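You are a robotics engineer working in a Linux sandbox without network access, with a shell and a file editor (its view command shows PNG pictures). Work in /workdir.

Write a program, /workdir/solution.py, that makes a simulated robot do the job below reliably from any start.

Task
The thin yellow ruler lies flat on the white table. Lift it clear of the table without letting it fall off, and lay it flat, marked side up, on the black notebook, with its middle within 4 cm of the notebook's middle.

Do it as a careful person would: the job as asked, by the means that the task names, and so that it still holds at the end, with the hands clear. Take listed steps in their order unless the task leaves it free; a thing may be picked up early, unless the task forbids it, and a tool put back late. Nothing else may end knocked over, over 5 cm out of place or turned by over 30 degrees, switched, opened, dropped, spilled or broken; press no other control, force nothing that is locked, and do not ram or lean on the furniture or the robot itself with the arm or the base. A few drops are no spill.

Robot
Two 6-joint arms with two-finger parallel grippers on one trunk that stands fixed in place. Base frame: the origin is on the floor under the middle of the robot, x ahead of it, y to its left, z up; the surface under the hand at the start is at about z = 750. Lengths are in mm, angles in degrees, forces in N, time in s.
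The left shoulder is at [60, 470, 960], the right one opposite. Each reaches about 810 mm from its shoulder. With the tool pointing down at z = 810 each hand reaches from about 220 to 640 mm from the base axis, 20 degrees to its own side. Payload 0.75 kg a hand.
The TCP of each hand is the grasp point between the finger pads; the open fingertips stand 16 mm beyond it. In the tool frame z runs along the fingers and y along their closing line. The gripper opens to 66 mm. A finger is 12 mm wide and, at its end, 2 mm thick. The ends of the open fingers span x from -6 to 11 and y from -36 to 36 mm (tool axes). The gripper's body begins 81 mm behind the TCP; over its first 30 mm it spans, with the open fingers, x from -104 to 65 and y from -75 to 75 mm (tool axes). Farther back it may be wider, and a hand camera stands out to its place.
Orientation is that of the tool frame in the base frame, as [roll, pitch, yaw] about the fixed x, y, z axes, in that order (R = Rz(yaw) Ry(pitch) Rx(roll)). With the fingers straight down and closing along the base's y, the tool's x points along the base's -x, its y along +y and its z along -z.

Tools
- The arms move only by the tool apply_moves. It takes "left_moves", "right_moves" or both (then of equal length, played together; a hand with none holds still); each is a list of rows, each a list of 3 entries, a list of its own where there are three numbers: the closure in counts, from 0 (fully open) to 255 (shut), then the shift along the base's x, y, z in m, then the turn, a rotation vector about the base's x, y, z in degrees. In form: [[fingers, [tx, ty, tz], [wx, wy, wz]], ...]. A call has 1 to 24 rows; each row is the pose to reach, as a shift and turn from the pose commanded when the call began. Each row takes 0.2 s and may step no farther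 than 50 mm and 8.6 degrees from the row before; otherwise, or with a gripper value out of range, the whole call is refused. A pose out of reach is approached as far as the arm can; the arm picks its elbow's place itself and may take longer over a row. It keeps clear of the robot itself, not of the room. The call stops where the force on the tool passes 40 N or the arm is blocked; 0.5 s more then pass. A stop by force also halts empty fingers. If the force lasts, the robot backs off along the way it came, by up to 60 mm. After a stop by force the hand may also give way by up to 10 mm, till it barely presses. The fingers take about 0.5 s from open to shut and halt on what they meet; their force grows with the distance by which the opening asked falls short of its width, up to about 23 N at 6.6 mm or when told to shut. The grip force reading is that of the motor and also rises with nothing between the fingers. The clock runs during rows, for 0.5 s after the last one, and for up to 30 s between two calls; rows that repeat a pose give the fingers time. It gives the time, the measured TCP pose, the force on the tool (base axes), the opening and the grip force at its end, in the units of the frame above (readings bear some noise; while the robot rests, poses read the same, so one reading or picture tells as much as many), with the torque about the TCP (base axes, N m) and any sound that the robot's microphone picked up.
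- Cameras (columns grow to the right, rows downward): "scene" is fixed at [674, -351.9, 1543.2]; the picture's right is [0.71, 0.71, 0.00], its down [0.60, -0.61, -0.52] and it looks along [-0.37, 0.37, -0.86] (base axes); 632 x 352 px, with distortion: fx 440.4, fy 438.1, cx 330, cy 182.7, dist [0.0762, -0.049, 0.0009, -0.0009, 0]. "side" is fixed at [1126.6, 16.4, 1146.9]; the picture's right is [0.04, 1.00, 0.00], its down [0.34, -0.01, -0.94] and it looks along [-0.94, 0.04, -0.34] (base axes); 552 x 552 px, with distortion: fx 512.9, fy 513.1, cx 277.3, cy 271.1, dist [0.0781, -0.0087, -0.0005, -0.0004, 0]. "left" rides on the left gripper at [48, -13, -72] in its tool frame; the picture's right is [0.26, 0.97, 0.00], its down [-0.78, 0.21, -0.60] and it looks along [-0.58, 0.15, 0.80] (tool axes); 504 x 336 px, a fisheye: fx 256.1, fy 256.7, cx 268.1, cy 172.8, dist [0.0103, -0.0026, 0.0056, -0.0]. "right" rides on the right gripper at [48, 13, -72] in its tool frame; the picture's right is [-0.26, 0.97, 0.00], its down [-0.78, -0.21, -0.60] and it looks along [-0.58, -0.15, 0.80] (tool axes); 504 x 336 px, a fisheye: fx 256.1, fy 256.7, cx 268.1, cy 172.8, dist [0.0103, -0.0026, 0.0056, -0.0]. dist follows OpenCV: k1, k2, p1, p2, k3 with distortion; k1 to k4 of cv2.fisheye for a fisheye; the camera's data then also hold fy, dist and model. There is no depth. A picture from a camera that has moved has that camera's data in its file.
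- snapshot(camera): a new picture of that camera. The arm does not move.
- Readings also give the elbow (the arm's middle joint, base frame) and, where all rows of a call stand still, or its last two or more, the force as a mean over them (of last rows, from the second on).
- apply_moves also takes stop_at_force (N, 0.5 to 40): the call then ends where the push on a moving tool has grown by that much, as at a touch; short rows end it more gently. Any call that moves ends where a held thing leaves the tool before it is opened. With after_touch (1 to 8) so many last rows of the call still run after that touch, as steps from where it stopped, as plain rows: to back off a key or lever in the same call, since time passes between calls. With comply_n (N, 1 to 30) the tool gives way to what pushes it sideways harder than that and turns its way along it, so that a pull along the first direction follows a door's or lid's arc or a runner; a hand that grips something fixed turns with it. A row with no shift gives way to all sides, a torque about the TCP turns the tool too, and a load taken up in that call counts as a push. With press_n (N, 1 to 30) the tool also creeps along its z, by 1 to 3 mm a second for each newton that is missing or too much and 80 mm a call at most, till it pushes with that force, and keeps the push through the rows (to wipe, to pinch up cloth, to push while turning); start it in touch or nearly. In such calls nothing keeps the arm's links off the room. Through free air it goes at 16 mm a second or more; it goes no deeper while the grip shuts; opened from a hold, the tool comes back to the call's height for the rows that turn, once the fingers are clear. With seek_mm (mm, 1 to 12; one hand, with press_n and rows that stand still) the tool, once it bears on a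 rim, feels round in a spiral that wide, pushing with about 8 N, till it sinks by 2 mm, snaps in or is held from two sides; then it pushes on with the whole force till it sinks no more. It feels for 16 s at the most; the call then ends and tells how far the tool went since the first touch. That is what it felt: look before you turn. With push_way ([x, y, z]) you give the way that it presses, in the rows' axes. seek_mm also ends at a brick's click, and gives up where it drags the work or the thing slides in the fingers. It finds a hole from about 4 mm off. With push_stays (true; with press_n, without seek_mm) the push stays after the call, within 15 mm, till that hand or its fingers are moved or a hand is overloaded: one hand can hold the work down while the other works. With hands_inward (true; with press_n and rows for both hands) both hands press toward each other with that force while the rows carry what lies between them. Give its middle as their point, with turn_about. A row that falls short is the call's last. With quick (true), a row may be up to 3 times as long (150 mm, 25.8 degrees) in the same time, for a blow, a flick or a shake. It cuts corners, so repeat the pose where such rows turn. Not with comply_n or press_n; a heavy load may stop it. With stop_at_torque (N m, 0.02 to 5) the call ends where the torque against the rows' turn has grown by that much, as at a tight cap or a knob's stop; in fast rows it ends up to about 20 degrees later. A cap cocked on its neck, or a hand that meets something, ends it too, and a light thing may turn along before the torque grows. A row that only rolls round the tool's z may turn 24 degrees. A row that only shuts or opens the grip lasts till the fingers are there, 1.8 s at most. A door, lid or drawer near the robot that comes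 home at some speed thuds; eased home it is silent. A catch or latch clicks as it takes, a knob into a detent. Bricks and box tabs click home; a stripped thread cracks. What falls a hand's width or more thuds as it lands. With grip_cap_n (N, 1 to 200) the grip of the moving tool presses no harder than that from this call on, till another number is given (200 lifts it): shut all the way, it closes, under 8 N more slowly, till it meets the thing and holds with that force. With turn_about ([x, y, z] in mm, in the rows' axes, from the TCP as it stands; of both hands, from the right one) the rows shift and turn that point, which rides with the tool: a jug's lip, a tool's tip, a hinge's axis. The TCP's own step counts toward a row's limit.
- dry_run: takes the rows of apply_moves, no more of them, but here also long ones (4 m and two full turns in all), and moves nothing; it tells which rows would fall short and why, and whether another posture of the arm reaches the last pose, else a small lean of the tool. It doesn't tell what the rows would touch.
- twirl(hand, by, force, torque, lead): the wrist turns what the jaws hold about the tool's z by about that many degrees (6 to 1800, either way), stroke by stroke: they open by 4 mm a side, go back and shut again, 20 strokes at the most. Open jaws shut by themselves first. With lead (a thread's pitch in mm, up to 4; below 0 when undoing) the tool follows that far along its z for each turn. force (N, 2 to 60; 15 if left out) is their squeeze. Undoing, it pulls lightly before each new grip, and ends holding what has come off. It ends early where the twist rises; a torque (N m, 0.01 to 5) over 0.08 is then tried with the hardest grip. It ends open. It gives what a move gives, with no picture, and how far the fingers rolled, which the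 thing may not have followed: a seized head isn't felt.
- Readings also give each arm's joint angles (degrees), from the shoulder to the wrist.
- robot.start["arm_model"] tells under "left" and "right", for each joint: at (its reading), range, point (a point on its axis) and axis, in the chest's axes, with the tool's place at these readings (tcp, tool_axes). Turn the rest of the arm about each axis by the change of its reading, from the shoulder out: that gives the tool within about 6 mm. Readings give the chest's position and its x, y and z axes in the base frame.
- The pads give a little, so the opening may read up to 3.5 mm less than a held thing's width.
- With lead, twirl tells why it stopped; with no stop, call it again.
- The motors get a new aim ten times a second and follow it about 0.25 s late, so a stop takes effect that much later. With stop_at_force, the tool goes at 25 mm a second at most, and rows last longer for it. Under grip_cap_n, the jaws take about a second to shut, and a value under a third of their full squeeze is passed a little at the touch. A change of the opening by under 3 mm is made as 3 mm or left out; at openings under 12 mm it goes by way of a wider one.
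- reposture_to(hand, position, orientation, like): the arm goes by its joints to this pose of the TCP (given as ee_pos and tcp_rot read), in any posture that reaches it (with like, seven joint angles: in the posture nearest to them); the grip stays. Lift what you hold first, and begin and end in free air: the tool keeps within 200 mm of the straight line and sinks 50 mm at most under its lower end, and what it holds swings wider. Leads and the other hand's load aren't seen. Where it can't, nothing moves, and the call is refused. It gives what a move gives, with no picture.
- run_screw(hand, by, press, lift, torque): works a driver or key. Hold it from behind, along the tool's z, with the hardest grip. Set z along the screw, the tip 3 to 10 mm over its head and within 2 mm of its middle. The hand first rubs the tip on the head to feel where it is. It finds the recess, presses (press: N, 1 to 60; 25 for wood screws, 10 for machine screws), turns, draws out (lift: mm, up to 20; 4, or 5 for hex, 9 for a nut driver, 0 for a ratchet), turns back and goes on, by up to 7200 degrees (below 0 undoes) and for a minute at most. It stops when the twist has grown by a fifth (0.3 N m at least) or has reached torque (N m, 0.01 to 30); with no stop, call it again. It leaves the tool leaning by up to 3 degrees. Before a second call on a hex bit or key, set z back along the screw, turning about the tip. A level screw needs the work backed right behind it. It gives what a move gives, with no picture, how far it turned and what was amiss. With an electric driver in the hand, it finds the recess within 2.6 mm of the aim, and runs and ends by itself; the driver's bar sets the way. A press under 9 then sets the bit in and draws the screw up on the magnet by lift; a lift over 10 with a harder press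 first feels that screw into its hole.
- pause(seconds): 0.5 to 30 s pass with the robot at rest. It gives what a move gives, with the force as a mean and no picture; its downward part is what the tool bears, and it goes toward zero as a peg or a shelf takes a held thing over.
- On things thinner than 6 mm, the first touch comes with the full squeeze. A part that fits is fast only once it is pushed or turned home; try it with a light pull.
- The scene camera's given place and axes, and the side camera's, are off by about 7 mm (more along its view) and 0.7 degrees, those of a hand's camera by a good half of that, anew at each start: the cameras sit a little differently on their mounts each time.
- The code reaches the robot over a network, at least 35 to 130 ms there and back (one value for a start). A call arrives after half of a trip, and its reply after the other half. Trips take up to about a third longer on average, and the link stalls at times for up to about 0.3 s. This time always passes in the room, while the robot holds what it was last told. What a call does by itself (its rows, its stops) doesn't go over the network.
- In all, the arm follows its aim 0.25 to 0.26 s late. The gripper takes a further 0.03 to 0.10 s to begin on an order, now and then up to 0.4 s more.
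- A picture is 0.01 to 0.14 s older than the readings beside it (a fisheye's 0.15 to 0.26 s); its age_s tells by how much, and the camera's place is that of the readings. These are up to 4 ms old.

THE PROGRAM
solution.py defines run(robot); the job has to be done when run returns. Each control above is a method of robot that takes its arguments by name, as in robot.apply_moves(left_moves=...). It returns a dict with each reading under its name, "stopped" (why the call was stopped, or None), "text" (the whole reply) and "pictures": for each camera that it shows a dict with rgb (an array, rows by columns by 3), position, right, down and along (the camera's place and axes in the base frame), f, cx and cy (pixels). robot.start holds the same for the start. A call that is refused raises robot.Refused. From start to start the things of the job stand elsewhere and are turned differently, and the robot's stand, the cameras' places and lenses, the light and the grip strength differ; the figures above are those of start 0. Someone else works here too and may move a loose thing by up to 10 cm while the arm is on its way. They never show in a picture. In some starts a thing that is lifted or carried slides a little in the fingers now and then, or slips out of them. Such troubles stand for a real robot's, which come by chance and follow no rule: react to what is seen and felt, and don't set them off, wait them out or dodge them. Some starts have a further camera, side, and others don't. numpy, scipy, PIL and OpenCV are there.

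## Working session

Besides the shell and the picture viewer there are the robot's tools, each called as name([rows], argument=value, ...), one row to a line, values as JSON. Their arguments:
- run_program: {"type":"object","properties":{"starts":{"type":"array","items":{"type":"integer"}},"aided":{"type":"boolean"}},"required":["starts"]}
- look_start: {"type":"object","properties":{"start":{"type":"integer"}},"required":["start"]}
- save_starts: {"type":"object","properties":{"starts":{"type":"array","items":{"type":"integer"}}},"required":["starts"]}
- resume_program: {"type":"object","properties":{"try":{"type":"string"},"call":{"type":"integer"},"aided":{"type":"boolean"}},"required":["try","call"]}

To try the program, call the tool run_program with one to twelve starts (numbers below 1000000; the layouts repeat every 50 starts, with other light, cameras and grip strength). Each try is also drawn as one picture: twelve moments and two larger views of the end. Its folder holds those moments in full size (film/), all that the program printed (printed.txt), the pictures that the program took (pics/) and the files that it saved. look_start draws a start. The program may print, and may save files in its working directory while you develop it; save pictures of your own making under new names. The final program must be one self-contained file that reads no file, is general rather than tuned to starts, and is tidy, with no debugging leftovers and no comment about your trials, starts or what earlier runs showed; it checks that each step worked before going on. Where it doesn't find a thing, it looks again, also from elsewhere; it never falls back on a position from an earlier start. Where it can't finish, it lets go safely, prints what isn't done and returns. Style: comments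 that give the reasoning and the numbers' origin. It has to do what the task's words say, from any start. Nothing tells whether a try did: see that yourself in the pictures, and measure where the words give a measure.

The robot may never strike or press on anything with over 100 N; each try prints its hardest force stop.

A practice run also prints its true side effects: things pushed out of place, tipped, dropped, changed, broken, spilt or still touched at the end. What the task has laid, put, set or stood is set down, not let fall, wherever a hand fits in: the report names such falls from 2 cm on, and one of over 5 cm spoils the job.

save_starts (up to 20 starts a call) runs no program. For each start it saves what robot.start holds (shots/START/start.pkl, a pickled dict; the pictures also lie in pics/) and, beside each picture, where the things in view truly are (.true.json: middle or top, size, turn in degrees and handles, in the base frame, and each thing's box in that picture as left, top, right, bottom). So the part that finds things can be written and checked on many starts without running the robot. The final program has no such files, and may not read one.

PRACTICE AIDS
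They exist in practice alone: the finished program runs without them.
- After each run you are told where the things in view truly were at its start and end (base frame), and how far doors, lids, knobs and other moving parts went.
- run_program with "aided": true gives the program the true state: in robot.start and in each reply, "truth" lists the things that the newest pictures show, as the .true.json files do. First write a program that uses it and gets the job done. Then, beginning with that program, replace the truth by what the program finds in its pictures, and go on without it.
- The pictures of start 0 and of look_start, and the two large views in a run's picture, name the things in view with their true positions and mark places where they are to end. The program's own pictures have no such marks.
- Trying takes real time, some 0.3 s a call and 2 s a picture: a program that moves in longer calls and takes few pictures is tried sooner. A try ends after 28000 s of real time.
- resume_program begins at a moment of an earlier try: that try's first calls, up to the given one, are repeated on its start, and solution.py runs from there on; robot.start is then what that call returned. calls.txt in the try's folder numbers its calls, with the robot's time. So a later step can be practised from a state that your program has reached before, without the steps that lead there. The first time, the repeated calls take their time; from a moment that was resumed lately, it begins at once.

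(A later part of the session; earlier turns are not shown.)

View /workdir/view/a.png

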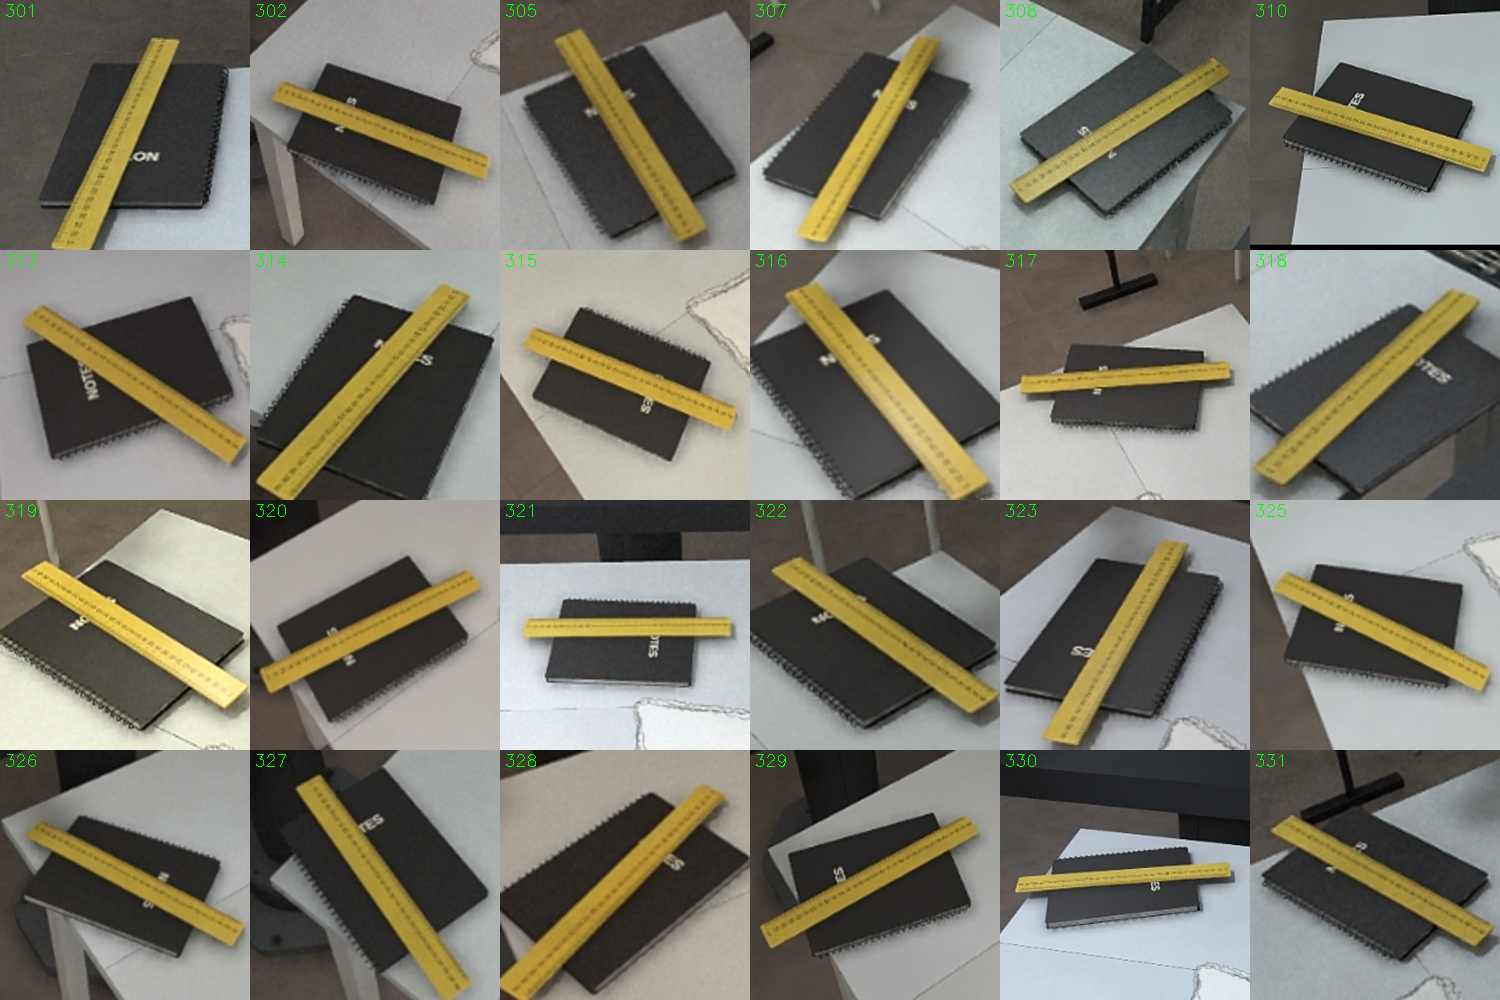

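```bash
cd /workdir; cmp solution.py /tmp/clean_v2.py && echo same
```

```text
same
```

run_program(starts=[334,335,337,338,340,341,342,343,344,345,347,349])

```text
start 334: the program ran to its end; ended at 94 s after 51 calls; force stops 0; side effects: none; picture: runs/024_start334/film.png
truly, at the start (base frame, mm): ruler middle [476.0, 150.0, 751.0], turned -74.0 degrees; notebook middle [410.0, -155.0, 756.0], turned 100.0 degrees; top muslin square middle [696.0, 154.0, 757.0], its own corners [[817.0, 53.0, 757.0], [823.0, 268.0, 757.0], [586.0, 266.0, 758.0], [554.0, 24.0, 756.0]], 100% lying open; muslin square middle [695.0, 155.0, 756.0], its own corners [[817.0, 35.0, 753.0], [826.0, 277.0, 761.0], [578.0, 276.0, 754.0], [552.0, 27.0, 756.0]], 100% lying open; muslin square middle [699.0, 157.0, 754.0], its own corners [[833.0, 35.0, 753.0], [832.0, 287.0, 753.0], [571.0, 279.0, 752.0], [553.0, 23.0, 752.0]], 100% lying open; muslin square middle [706.0, 157.0, 755.0], its own corners [[832.0, 49.0, 755.0], [849.0, 269.0, 755.0], [583.0, 288.0, 754.0], [552.0, 19.0, 752.0]], 100% lying open; muslin square middle [702.0, 162.0, 751.0], its own corners [[849.0, 50.0, 751.0], [837.0, 277.0, 751.0], [573.0, 290.0, 751.0], [543.0, 29.0, 752.0]], 100% lying open; muslin square middle [706.0, 161.0, 753.0], its own corners [[845.0, 42.0, 752.0], [834.0, 289.0, 752.0], [582.0, 290.0, 753.0], [555.0, 20.0, 752.0]], 100% lying open; muslin square middle [710.0, 165.0, 753.0], its own corners [[843.0, 50.0, 753.0], [849.0, 279.0, 751.0], [599.0, 290.0, 753.0], [541.0, 38.0, 751.0]], 100% lying open; muslin square middle [709.0, 161.0, 750.0], its own corners [[853.0, 42.0, 750.0], [845.0, 285.0, 750.0], [584.0, 290.0, 750.0], [547.0, 22.0, 751.0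]], 100% lying open; muslin square middle [712.0, 157.0, 752.0], its own corners [[842.0, 37.0, 752.0], [852.0, 282.0, 750.0], [593.0, 286.0, 752.0], [556.0, 20.0, 751.0]], 100% lying open; pencil middle [446.0, 550.0, 754.0], turned 90.0 degrees
truly, at the end (base frame, mm): ruler middle [427.0, -163.0, 764.0], turned -168.0 degrees; notebook middle [410.0, -155.0, 756.0], turned 100.0 degrees; pencil middle [446.0, 550.0, 754.0], turned 90.0 degrees
Done: the ruler lies on the notebook.

start 335: the program ran to its end; ended at 90 s after 50 calls; force stops 0; side effects: none; picture: runs/024_start335/film.png
truly, at the start (base frame, mm): ruler middle [410.0, 285.0, 751.0], turned -115.0 degrees; notebook middle [429.0, -114.0, 756.0], turned 134.0 degrees; pencil middle [293.0, 550.0, 754.0], turned 90.0 degrees; top muslin square middle [696.0, 154.0, 757.0], its own corners [[817.0, 53.0, 757.0], [823.0, 268.0, 757.0], [586.0, 266.0, 758.0], [554.0, 24.0, 756.0]], 100% lying open; muslin square middle [695.0, 155.0, 756.0], its own corners [[817.0, 35.0, 753.0], [826.0, 277.0, 761.0], [578.0, 276.0, 754.0], [552.0, 27.0, 756.0]], 100% lying open; muslin square middle [699.0, 157.0, 754.0], its own corners [[833.0, 35.0, 753.0], [832.0, 287.0, 753.0], [571.0, 279.0, 752.0], [553.0, 23.0, 752.0]], 100% lying open; muslin square middle [702.0, 162.0, 751.0], its own corners [[849.0, 50.0, 751.0], [837.0, 277.0, 751.0], [573.0, 290.0, 751.0], [543.0, 29.0, 752.0]], 100% lying open; muslin square middle [706.0, 157.0, 755.0], its own corners [[832.0, 49.0, 755.0], [849.0, 269.0, 755.0], [583.0, 288.0, 754.0], [552.0, 19.0, 752.0]], 100% lying open; muslin square middle [706.0, 161.0, 753.0], its own corners [[845.0, 42.0, 752.0], [834.0, 289.0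, 752.0], [582.0, 290.0, 753.0], [555.0, 20.0, 752.0]], 100% lying open; muslin square middle [710.0, 165.0, 753.0], its own corners [[843.0, 50.0, 753.0], [849.0, 279.0, 751.0], [599.0, 290.0, 753.0], [541.0, 38.0, 751.0]], 100% lying open; muslin square middle [709.0, 161.0, 750.0], its own corners [[853.0, 42.0, 750.0], [845.0, 285.0, 750.0], [584.0, 290.0, 750.0], [547.0, 22.0, 751.0]], 100% lying open; muslin square middle [712.0, 157.0, 752.0], its own corners [[842.0, 37.0, 752.0], [852.0, 282.0, 750.0], [593.0, 286.0, 752.0], [556.0, 20.0, 751.0]], 100% lying open
truly, at the end (base frame, mm): ruler middle [426.0, -109.0, 764.0], turned -139.0 degrees; notebook middle [429.0, -115.0, 756.0], turned 134.0 degrees; pencil middle [293.0, 550.0, 754.0], turned 90.0 degrees
Done: the ruler lies on the notebook.

start 337: the program ran to its end; ended at 90 s after 53 calls; force stops 0; side effects: none; picture: runs/024_start337/film.png
truly, at the start (base frame, mm): ruler middle [391.0, 212.0, 751.0], turned -84.0 degrees; notebook middle [481.0, -166.0, 756.0], turned -148.0 degrees; pencil middle [449.0, 500.0, 754.0], turned 90.0 degrees; top muslin square middle [696.0, 104.0, 757.0], its own corners [[817.0, 3.0, 757.0], [823.0, 218.0, 757.0], [586.0, 216.0, 758.0], [554.0, -26.0, 756.0]], 100% lying open; muslin square middle [695.0, 105.0, 756.0], its own corners [[817.0, -15.0, 753.0], [826.0, 227.0, 761.0], [578.0, 226.0, 754.0], [552.0, -23.0, 756.0]], 100% lying open; muslin square middle [699.0, 107.0, 754.0], its own corners [[833.0, -15.0, 753.0], [832.0, 237.0, 753.0], [571.0, 229.0, 752.0], [553.0, -27.0, 752.0]], 100% lying open; muslin square middle [702.0, 112.0, 751.0], its own corners [[849.0, 0.0, 751.0], [837.0, 227.0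, 751.0], [573.0, 240.0, 751.0], [543.0, -21.0, 752.0]], 100% lying open; muslin square middle [706.0, 107.0, 755.0], its own corners [[832.0, -1.0, 755.0], [849.0, 219.0, 755.0], [583.0, 238.0, 754.0], [552.0, -31.0, 752.0]], 100% lying open; muslin square middle [706.0, 111.0, 753.0], its own corners [[845.0, -8.0, 752.0], [834.0, 239.0, 752.0], [582.0, 240.0, 753.0], [555.0, -30.0, 752.0]], 100% lying open; muslin square middle [710.0, 115.0, 753.0], its own corners [[843.0, 0.0, 753.0], [849.0, 229.0, 751.0], [599.0, 240.0, 753.0], [541.0, -12.0, 751.0]], 100% lying open; muslin square middle [709.0, 111.0, 750.0], its own corners [[853.0, -8.0, 750.0], [845.0, 235.0, 750.0], [584.0, 240.0, 750.0], [547.0, -28.0, 751.0]], 100% lying open; muslin square middle [712.0, 107.0, 752.0], its own corners [[842.0, -13.0, 752.0], [852.0, 232.0, 750.0], [593.0, 236.0, 752.0], [556.0, -30.0, 751.0]], 100% lying open
truly, at the end (base frame, mm): ruler middle [478.0, -168.0, 764.0], turned -61.0 degrees; notebook middle [481.0, -166.0, 756.0], turned -148.0 degrees; pencil middle [449.0, 500.0, 754.0], turned 90.0 degrees
Done: the ruler lies on the notebook.

start 338: the program ran to its end; ended at 94 s after 53 calls; force stops 0; side effects: none; picture: runs/024_start338/film.png
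truly, at the start (base frame, mm): ruler middle [380.0, 169.0, 751.0], turned -86.0 degrees; notebook middle [558.0, -186.0, 756.0], turned 95.0 degrees; top muslin square middle [696.0, 154.0, 757.0], its own corners [[817.0, 53.0, 757.0], [823.0, 268.0, 757.0], [586.0, 266.0, 758.0], [554.0, 24.0, 756.0]], 100% lying open; muslin square middle [695.0, 155.0, 756.0], its own corners [[817.0, 35.0, 753.0], [826.0, 277.0, 761.0], [578.0, 276.0, 754.0], [552.0, 27.0, 756.0]], 100% lying open; muslin square middle [699.0, 157.0, 754.0], its own corners [[833.0, 35.0, 753.0], [832.0, 287.0, 753.0], [571.0, 279.0, 752.0], [553.0, 23.0, 752.0]], 100% lying open; muslin square middle [706.0, 157.0, 755.0], its own corners [[832.0, 49.0, 755.0], [849.0, 269.0, 755.0], [583.0, 288.0, 754.0], [552.0, 19.0, 752.0]], 100% lying open; muslin square middle [702.0, 162.0, 751.0], its own corners [[849.0, 50.0, 751.0], [837.0, 277.0, 751.0], [573.0, 290.0, 751.0], [543.0, 29.0, 752.0]], 100% lying open; muslin square middle [706.0, 161.0, 753.0], its own corners [[845.0, 42.0, 752.0], [834.0, 289.0, 752.0], [582.0, 290.0, 753.0], [555.0, 20.0, 752.0]], 100% lying open; muslin square middle [710.0, 165.0, 753.0], its own corners [[843.0, 50.0, 753.0], [849.0, 279.0, 751.0], [599.0, 290.0, 753.0], [541.0, 38.0, 751.0]], 100% lying open; muslin square middle [712.0, 157.0, 752.0], its own corners [[842.0, 37.0, 752.0], [852.0, 282.0, 750.0], [593.0, 286.0, 752.0], [556.0, 20.0, 751.0]], 100% lying open; pencil middle [370.0, 494.0, 754.0], turned 90.0 degrees
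truly, at the end (base frame, mm): ruler middle [558.0, -188.0, 764.0], turned -176.0 degrees; notebook middle [558.0, -188.0, 756.0], turned 95.0 degrees; pencil middle [370.0, 494.0, 754.0], turned 90.0 degrees
Done: the ruler lies on the notebook.

start 340: the program ran to its end; ended at 52 s after 30 calls; force stops 0; side effects: none; picture: runs/024_start340/film.png
truly, at the start (base frame, mm): ruler middle [408.0, 59.0, 751.0], turned 61.0 degrees; notebook middle [497.0, -186.0, 756.0], turned 89.0 degrees; top muslin square middle [746.0, 154.0, 757.0], its own corners [[867.0, 53.0, 757.0], [873.0, 268.0, 757.0], [636.0, 266.0, 758.0], [604.0, 24.0, 756.0]], 100% lying open; muslin square middle [745.0, 155.0, 756.0], its own corners [[867.0, 35.0, 753.0], [876.0, 277.0, 761.0], [628.0, 276.0, 754.0], [602.0, 27.0, 756.0]], 100% lying open; muslin square middle [749.0, 157.0, 754.0], its own corners [[883.0, 35.0, 753.0], [882.0, 287.0, 753.0], [621.0, 279.0, 752.0], [603.0, 23.0, 752.0]], 100% lying open; muslin square middle [756.0, 157.0, 755.0], its own corners [[882.0, 49.0, 755.0], [899.0, 269.0, 755.0], [633.0, 288.0, 754.0], [602.0, 19.0, 752.0]], 100% lying open; muslin square middle [752.0, 162.0, 751.0], its own corners [[899.0, 50.0, 751.0], [887.0, 277.0, 751.0], [623.0, 290.0, 751.0], [593.0, 29.0, 752.0]], 100% lying open; muslin square middle [756.0, 161.0, 753.0], its own corners [[895.0, 42.0, 752.0], [884.0, 289.0, 752.0], [632.0, 290.0, 753.0], [605.0, 20.0, 752.0]], 100% lying open; muslin square middle [760.0, 165.0, 753.0], its own corners [[893.0, 50.0, 753.0], [899.0, 279.0, 751.0], [649.0, 290.0, 753.0], [591.0, 38.0, 751.0]], 100% lying open; muslin square middle [762.0, 157.0, 752.0], its own corners [[892.0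, 37.0, 752.0], [902.0, 282.0, 750.0], [643.0, 286.0, 752.0], [606.0, 20.0, 751.0]], 100% lying open; pencil middle [420.0, 484.0, 754.0], turned 90.0 degrees
truly, at the end (base frame, mm): ruler middle [492.0, -188.0, 764.0], turned -6.0 degrees; notebook middle [498.0, -184.0, 756.0], turned 89.0 degrees; pencil middle [420.0, 484.0, 754.0], turned 90.0 degrees
Done: the ruler lies on the notebook.

start 341: the program ran to its end; ended at 91 s after 52 calls; force stops 0; side effects: none; picture: runs/024_start341/film.png
truly, at the start (base frame, mm): ruler middle [527.0, 115.0, 751.0], turned 94.0 degrees; notebook middle [480.0, -242.0, 756.0], turned 90.0 degrees; pencil middle [420.0, 418.0, 754.0], turned 90.0 degrees
truly, at the end (base frame, mm): ruler middle [482.0, -250.0, 764.0], turned -3.0 degrees; notebook middle [481.0, -239.0, 756.0], turned 90.0 degrees; pencil middle [420.0, 418.0, 754.0], turned 90.0 degrees
Done: the ruler lies on the notebook.

start 342: the program ran to its end; ended at 99 s after 56 calls; force stops 0; side effects: none; picture: runs/024_start342/film.png
truly, at the start (base frame, mm): ruler middle [409.0, 144.0, 751.0], turned -70.0 degrees; notebook middle [371.0, -143.0, 756.0], turned 97.0 degrees; pencil middle [308.0, 500.0, 754.0], turned 90.0 degrees; top muslin square middle [696.0, 104.0, 757.0], its own corners [[817.0, 4.0, 757.0], [823.0, 218.0, 757.0], [586.0, 216.0, 758.0], [554.0, -26.0, 756.0]], 100% lying open; muslin square middle [695.0, 105.0, 756.0], its own corners [[817.0, -15.0, 753.0], [826.0, 227.0, 761.0], [578.0, 226.0, 754.0], [552.0, -22.0, 756.0]], 100% lying open; muslin square middle [699.0, 107.0, 754.0], its own corners [[833.0, -14.0, 753.0], [831.0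, 237.0, 753.0], [571.0, 230.0, 752.0], [553.0, -26.0, 752.0]], 100% lying open; muslin square middle [702.0, 113.0, 751.0], its own corners [[849.0, 1.0, 751.0], [837.0, 228.0, 751.0], [573.0, 240.0, 751.0], [543.0, -21.0, 752.0]], 100% lying open; muslin square middle [706.0, 107.0, 755.0], its own corners [[832.0, -1.0, 755.0], [848.0, 219.0, 755.0], [583.0, 239.0, 754.0], [552.0, -31.0, 752.0]], 100% lying open; muslin square middle [706.0, 111.0, 753.0], its own corners [[845.0, -8.0, 752.0], [834.0, 239.0, 752.0], [582.0, 240.0, 753.0], [555.0, -30.0, 752.0]], 100% lying open; muslin square middle [710.0, 115.0, 753.0], its own corners [[843.0, 0.0, 753.0], [849.0, 229.0, 751.0], [599.0, 240.0, 753.0], [541.0, -12.0, 751.0]], 100% lying open; muslin square middle [709.0, 111.0, 750.0], its own corners [[853.0, -7.0, 750.0], [845.0, 236.0, 750.0], [584.0, 240.0, 750.0], [547.0, -27.0, 751.0]], 100% lying open; muslin square middle [712.0, 107.0, 752.0], its own corners [[842.0, -12.0, 752.0], [852.0, 232.0, 750.0], [593.0, 236.0, 752.0], [556.0, -30.0, 751.0]], 100% lying open
truly, at the end (base frame, mm): ruler middle [380.0, -151.0, 764.0], turned -174.0 degrees; notebook middle [371.0, -145.0, 756.0], turned 97.0 degrees; pencil middle [308.0, 500.0, 754.0], turned 90.0 degrees
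Done: the ruler lies on the notebook.

start 343: the program ran to its end; ended at 88 s after 51 calls; force stops 0; side effects: none; picture: runs/024_start343/film.png
truly, at the start (base frame, mm): ruler middle [380.0, 156.0, 751.0], turned 97.0 degrees; notebook middle [381.0, -152.0, 756.0], turned -64.0 degrees; pencil middle [370.0, 493.0, 754.0], turned 90.0 degrees
truly, at the end (base frame, mm): ruler middle [384.0, -147.0, 764.0], turned 31.0 degrees; notebook middle [382.0, -153.0, 756.0], turned -64.0 degrees; pencil middle [370.0, 493.0, 754.0], turned 90.0 degrees
Done: the ruler lies on the notebook.

start 344: the program ran to its end; ended at 94 s after 52 calls; force stops 0; side effects: none; picture: runs/024_start344/film.png
truly, at the start (base frame, mm): ruler middle [382.0, 189.0, 751.0], turned 63.0 degrees; notebook middle [392.0, -149.0, 756.0], turned 173.0 degrees; pencil middle [370.0, 505.0, 754.0], turned 90.0 degrees; top muslin square middle [696.0, 154.0, 757.0], its own corners [[817.0, 54.0, 757.0], [823.0, 268.0, 757.0], [586.0, 266.0, 758.0], [554.0, 24.0, 756.0]], 100% lying open; muslin square middle [695.0, 155.0, 756.0], its own corners [[817.0, 35.0, 753.0], [826.0, 277.0, 761.0], [578.0, 276.0, 754.0], [552.0, 28.0, 756.0]], 100% lying open; muslin square middle [699.0, 157.0, 754.0], its own corners [[833.0, 36.0, 753.0], [831.0, 287.0, 753.0], [571.0, 280.0, 752.0], [553.0, 24.0, 752.0]], 100% lying open; muslin square middle [706.0, 157.0, 755.0], its own corners [[832.0, 49.0, 755.0], [848.0, 269.0, 755.0], [583.0, 289.0, 754.0], [552.0, 19.0, 752.0]], 100% lying open; muslin square middle [702.0, 163.0, 751.0], its own corners [[849.0, 51.0, 751.0], [837.0, 278.0, 751.0], [573.0, 290.0,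 751.0], [543.0, 29.0, 752.0]], 100% lying open; muslin square middle [706.0, 161.0, 753.0], its own corners [[845.0, 42.0, 752.0], [834.0, 289.0, 752.0], [582.0, 290.0, 753.0], [555.0, 20.0, 752.0]], 100% lying open; muslin square middle [710.0, 165.0, 753.0], its own corners [[843.0, 50.0, 753.0], [849.0, 279.0, 751.0], [599.0, 290.0, 753.0], [541.0, 38.0, 751.0]], 100% lying open; muslin square middle [712.0, 157.0, 752.0], its own corners [[842.0, 38.0, 752.0], [852.0, 282.0, 750.0], [593.0, 286.0, 752.0], [556.0, 20.0, 751.0]], 100% lying open
truly, at the end (base frame, mm): ruler middle [381.0, -146.0, 764.0], turned 92.0 degrees; notebook middle [392.0, -149.0, 756.0], turned 173.0 degrees; pencil middle [370.0, 505.0, 754.0], turned 90.0 degrees
Done: the ruler lies on the notebook.

start 345: the program ran to its end; ended at 91 s after 53 calls; force stops 0; side effects: none; picture: runs/024_start345/film.png
truly, at the start (base frame, mm): ruler middle [485.0, 163.0, 751.0], turned -74.0 degrees; notebook middle [517.0, -157.0, 756.0], turned 19.0 degrees; top muslin square middle [746.0, 154.0, 757.0], its own corners [[867.0, 53.0, 757.0], [873.0, 268.0, 757.0], [636.0, 266.0, 758.0], [604.0, 24.0, 756.0]], 100% lying open; muslin square middle [745.0, 155.0, 756.0], its own corners [[867.0, 35.0, 753.0], [876.0, 277.0, 761.0], [628.0, 276.0, 754.0], [602.0, 27.0, 756.0]], 100% lying open; muslin square middle [749.0, 157.0, 754.0], its own corners [[883.0, 35.0, 753.0], [882.0, 287.0, 753.0], [621.0, 279.0, 752.0], [603.0, 23.0, 752.0]], 100% lying open; muslin square middle [752.0, 162.0, 751.0], its own corners [[899.0, 50.0, 751.0], [887.0, 277.0, 751.0], [623.0, 290.0, 751.0], [593.0, 29.0, 752.0]], 100% lying open; muslin square middle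 [756.0, 157.0, 755.0], its own corners [[882.0, 49.0, 755.0], [899.0, 269.0, 755.0], [633.0, 288.0, 754.0], [602.0, 19.0, 752.0]], 100% lying open; muslin square middle [756.0, 161.0, 753.0], its own corners [[895.0, 42.0, 752.0], [884.0, 289.0, 752.0], [632.0, 290.0, 753.0], [605.0, 20.0, 752.0]], 100% lying open; muslin square middle [760.0, 165.0, 753.0], its own corners [[893.0, 50.0, 753.0], [899.0, 279.0, 751.0], [649.0, 290.0, 753.0], [591.0, 38.0, 751.0]], 100% lying open; muslin square middle [759.0, 161.0, 750.0], its own corners [[903.0, 42.0, 750.0], [895.0, 285.0, 750.0], [634.0, 290.0, 750.0], [597.0, 22.0, 751.0]], 100% lying open; muslin square middle [762.0, 157.0, 752.0], its own corners [[892.0, 37.0, 752.0], [902.0, 282.0, 750.0], [643.0, 286.0, 752.0], [606.0, 20.0, 751.0]], 100% lying open
truly, at the end (base frame, mm): ruler middle [530.0, -145.0, 764.0], turned -95.0 degrees; notebook middle [520.0, -156.0, 756.0], turned 18.0 degrees; pencil middle [465.0, 550.0, 754.0], turned 90.0 degrees
Done: the ruler lies on the notebook.

start 347: the program ran to its end; ended at 84 s after 49 calls; force stops 0; side effects: none; picture: runs/024_start347/film.png
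truly, at the start (base frame, mm): ruler middle [437.0, 132.0, 751.0], turned 90.0 degrees; notebook middle [445.0, -208.0, 756.0], turned 3.0 degrees; top muslin square middle [646.0, 104.0, 757.0], its own corners [[767.0, 4.0, 757.0], [773.0, 218.0, 757.0], [536.0, 216.0, 758.0], [504.0, -26.0, 756.0]], 100% lying open; muslin square middle [645.0, 105.0, 756.0], its own corners [[767.0, -15.0, 753.0], [776.0, 227.0, 761.0], [528.0, 226.0, 754.0], [502.0, -22.0, 756.0]], 100% lying open; muslin square middle [649.0, 107.0, 754.0], its own corners [[783.0, -14.0, 753.0], [781.0, 237.0, 753.0], [521.0, 230.0, 752.0], [503.0, -26.0, 752.0]], 100% lying open; muslin square middle [652.0, 113.0, 751.0], its own corners [[799.0, 1.0, 751.0], [787.0, 228.0, 751.0], [523.0, 240.0, 751.0], [493.0, -21.0, 752.0]], 100% lying open; muslin square middle [656.0, 107.0, 755.0], its own corners [[782.0, -1.0, 755.0], [798.0, 219.0, 755.0], [533.0, 239.0, 754.0], [502.0, -31.0, 752.0]], 100% lying open; muslin square middle [656.0, 111.0, 753.0], its own corners [[795.0, -8.0, 752.0], [784.0, 239.0, 752.0], [532.0, 240.0, 753.0], [505.0, -30.0, 752.0]], 100% lying open; muslin square middle [660.0, 115.0, 753.0], its own corners [[793.0, 0.0, 753.0], [799.0, 229.0, 751.0], [549.0, 240.0, 753.0], [491.0, -12.0, 751.0]], 100% lying open; muslin square middle [659.0, 111.0, 750.0], its own corners [[803.0, -7.0, 750.0], [795.0, 236.0, 750.0], [534.0, 240.0, 750.0], [497.0, -27.0, 751.0]], 100% lying open; muslin square middle [662.0, 107.0, 752.0], its own corners [[792.0, -12.0, 752.0], [802.0, 232.0, 750.0], [543.0, 236.0, 752.0], [506.0, -30.0, 751.0]], 100% lying open; pencil middle [396.0, 500.0, 754.0], turned 90.0 degrees
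truly, at the end (base frame, mm): ruler middle [444.0, -206.0, 764.0], turned 94.0 degrees; notebook middle [448.0, -207.0, 756.0], turned 3.0 degrees; pencil middle [396.0, 500.0, 754.0], turned 90.0 degrees
Done: the ruler lies on the notebook.

start 349: the program ran to its end; ended at 96 s after 52 calls; force stops 0; side effects: none; picture: runs/024_start349/film.png
truly, at the start (base frame, mm): ruler middle [391.0, 206.0, 751.0], turned 58.0 degrees; notebook middle [562.0, -147.0, 756.0], turned 167.0 degrees; top muslin square middle [646.0, 154.0, 757.0], its own corners [[767.0, 53.0, 757.0], [773.0, 268.0, 757.0], [536.0, 266.0, 758.0], [504.0, 24.0, 756.0]], 100% lying open; muslin square middle [645.0, 155.0, 756.0], its own corners [[767.0, 35.0, 753.0], [776.0, 277.0, 761.0], [528.0, 276.0, 754.0], [502.0, 27.0, 756.0]], 100% lying open; muslin square middle [649.0, 157.0, 754.0], its own corners [[783.0, 35.0, 753.0], [782.0, 287.0, 753.0], [521.0, 279.0, 752.0], [503.0, 23.0, 752.0]], 100% lying open; muslin square middle [656.0, 157.0, 755.0], its own corners [[782.0, 49.0, 755.0], [799.0, 269.0, 755.0], [533.0, 288.0, 754.0], [502.0, 19.0, 752.0]], 100% lying open; muslin square middle [652.0, 162.0, 751.0], its own corners [[799.0, 50.0, 751.0], [787.0, 277.0, 751.0], [523.0, 290.0, 751.0], [493.0, 29.0, 752.0]], 100% lying open; muslin square middle [656.0, 161.0, 753.0], its own corners [[795.0, 42.0, 752.0], [784.0, 289.0, 752.0], [532.0, 290.0, 753.0], [505.0, 20.0, 752.0]], 100% lying open; muslin square middle [660.0, 165.0, 753.0], its own corners [[793.0, 50.0, 753.0], [799.0, 279.0, 751.0], [549.0, 290.0, 753.0], [491.0, 38.0, 751.0]], 100% lying open; muslin square middle [659.0, 161.0, 750.0], its own corners [[803.0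, 42.0, 750.0], [795.0, 285.0, 750.0], [534.0, 290.0, 750.0], [497.0, 22.0, 751.0]], 100% lying open; muslin square middle [662.0, 157.0, 752.0], its own corners [[792.0, 37.0, 752.0], [802.0, 282.0, 750.0], [543.0, 286.0, 752.0], [506.0, 20.0, 751.0]], 100% lying open; pencil middle [377.0, 550.0, 754.0], turned 90.0 degrees
truly, at the end (base frame, mm): ruler middle [576.0, -155.0, 764.0], turned 53.0 degrees; notebook middle [564.0, -148.0, 756.0], turned 167.0 degrees; pencil middle [377.0, 550.0, 754.0], turned 90.0 degrees
Done: the ruler lies on the notebook.
```

```bash
cd /workdir; cmp solution.py runs/024_start349/solution.py && echo "final file is the tested one"; cat runs/02[234]_*/printed.txt | sort | uniq -c
```

```text
final file is the tested one
     36 Done: the ruler lies on the notebook.
      4 Trouble: the ruler doesn't lie where this grasp was planned for
```

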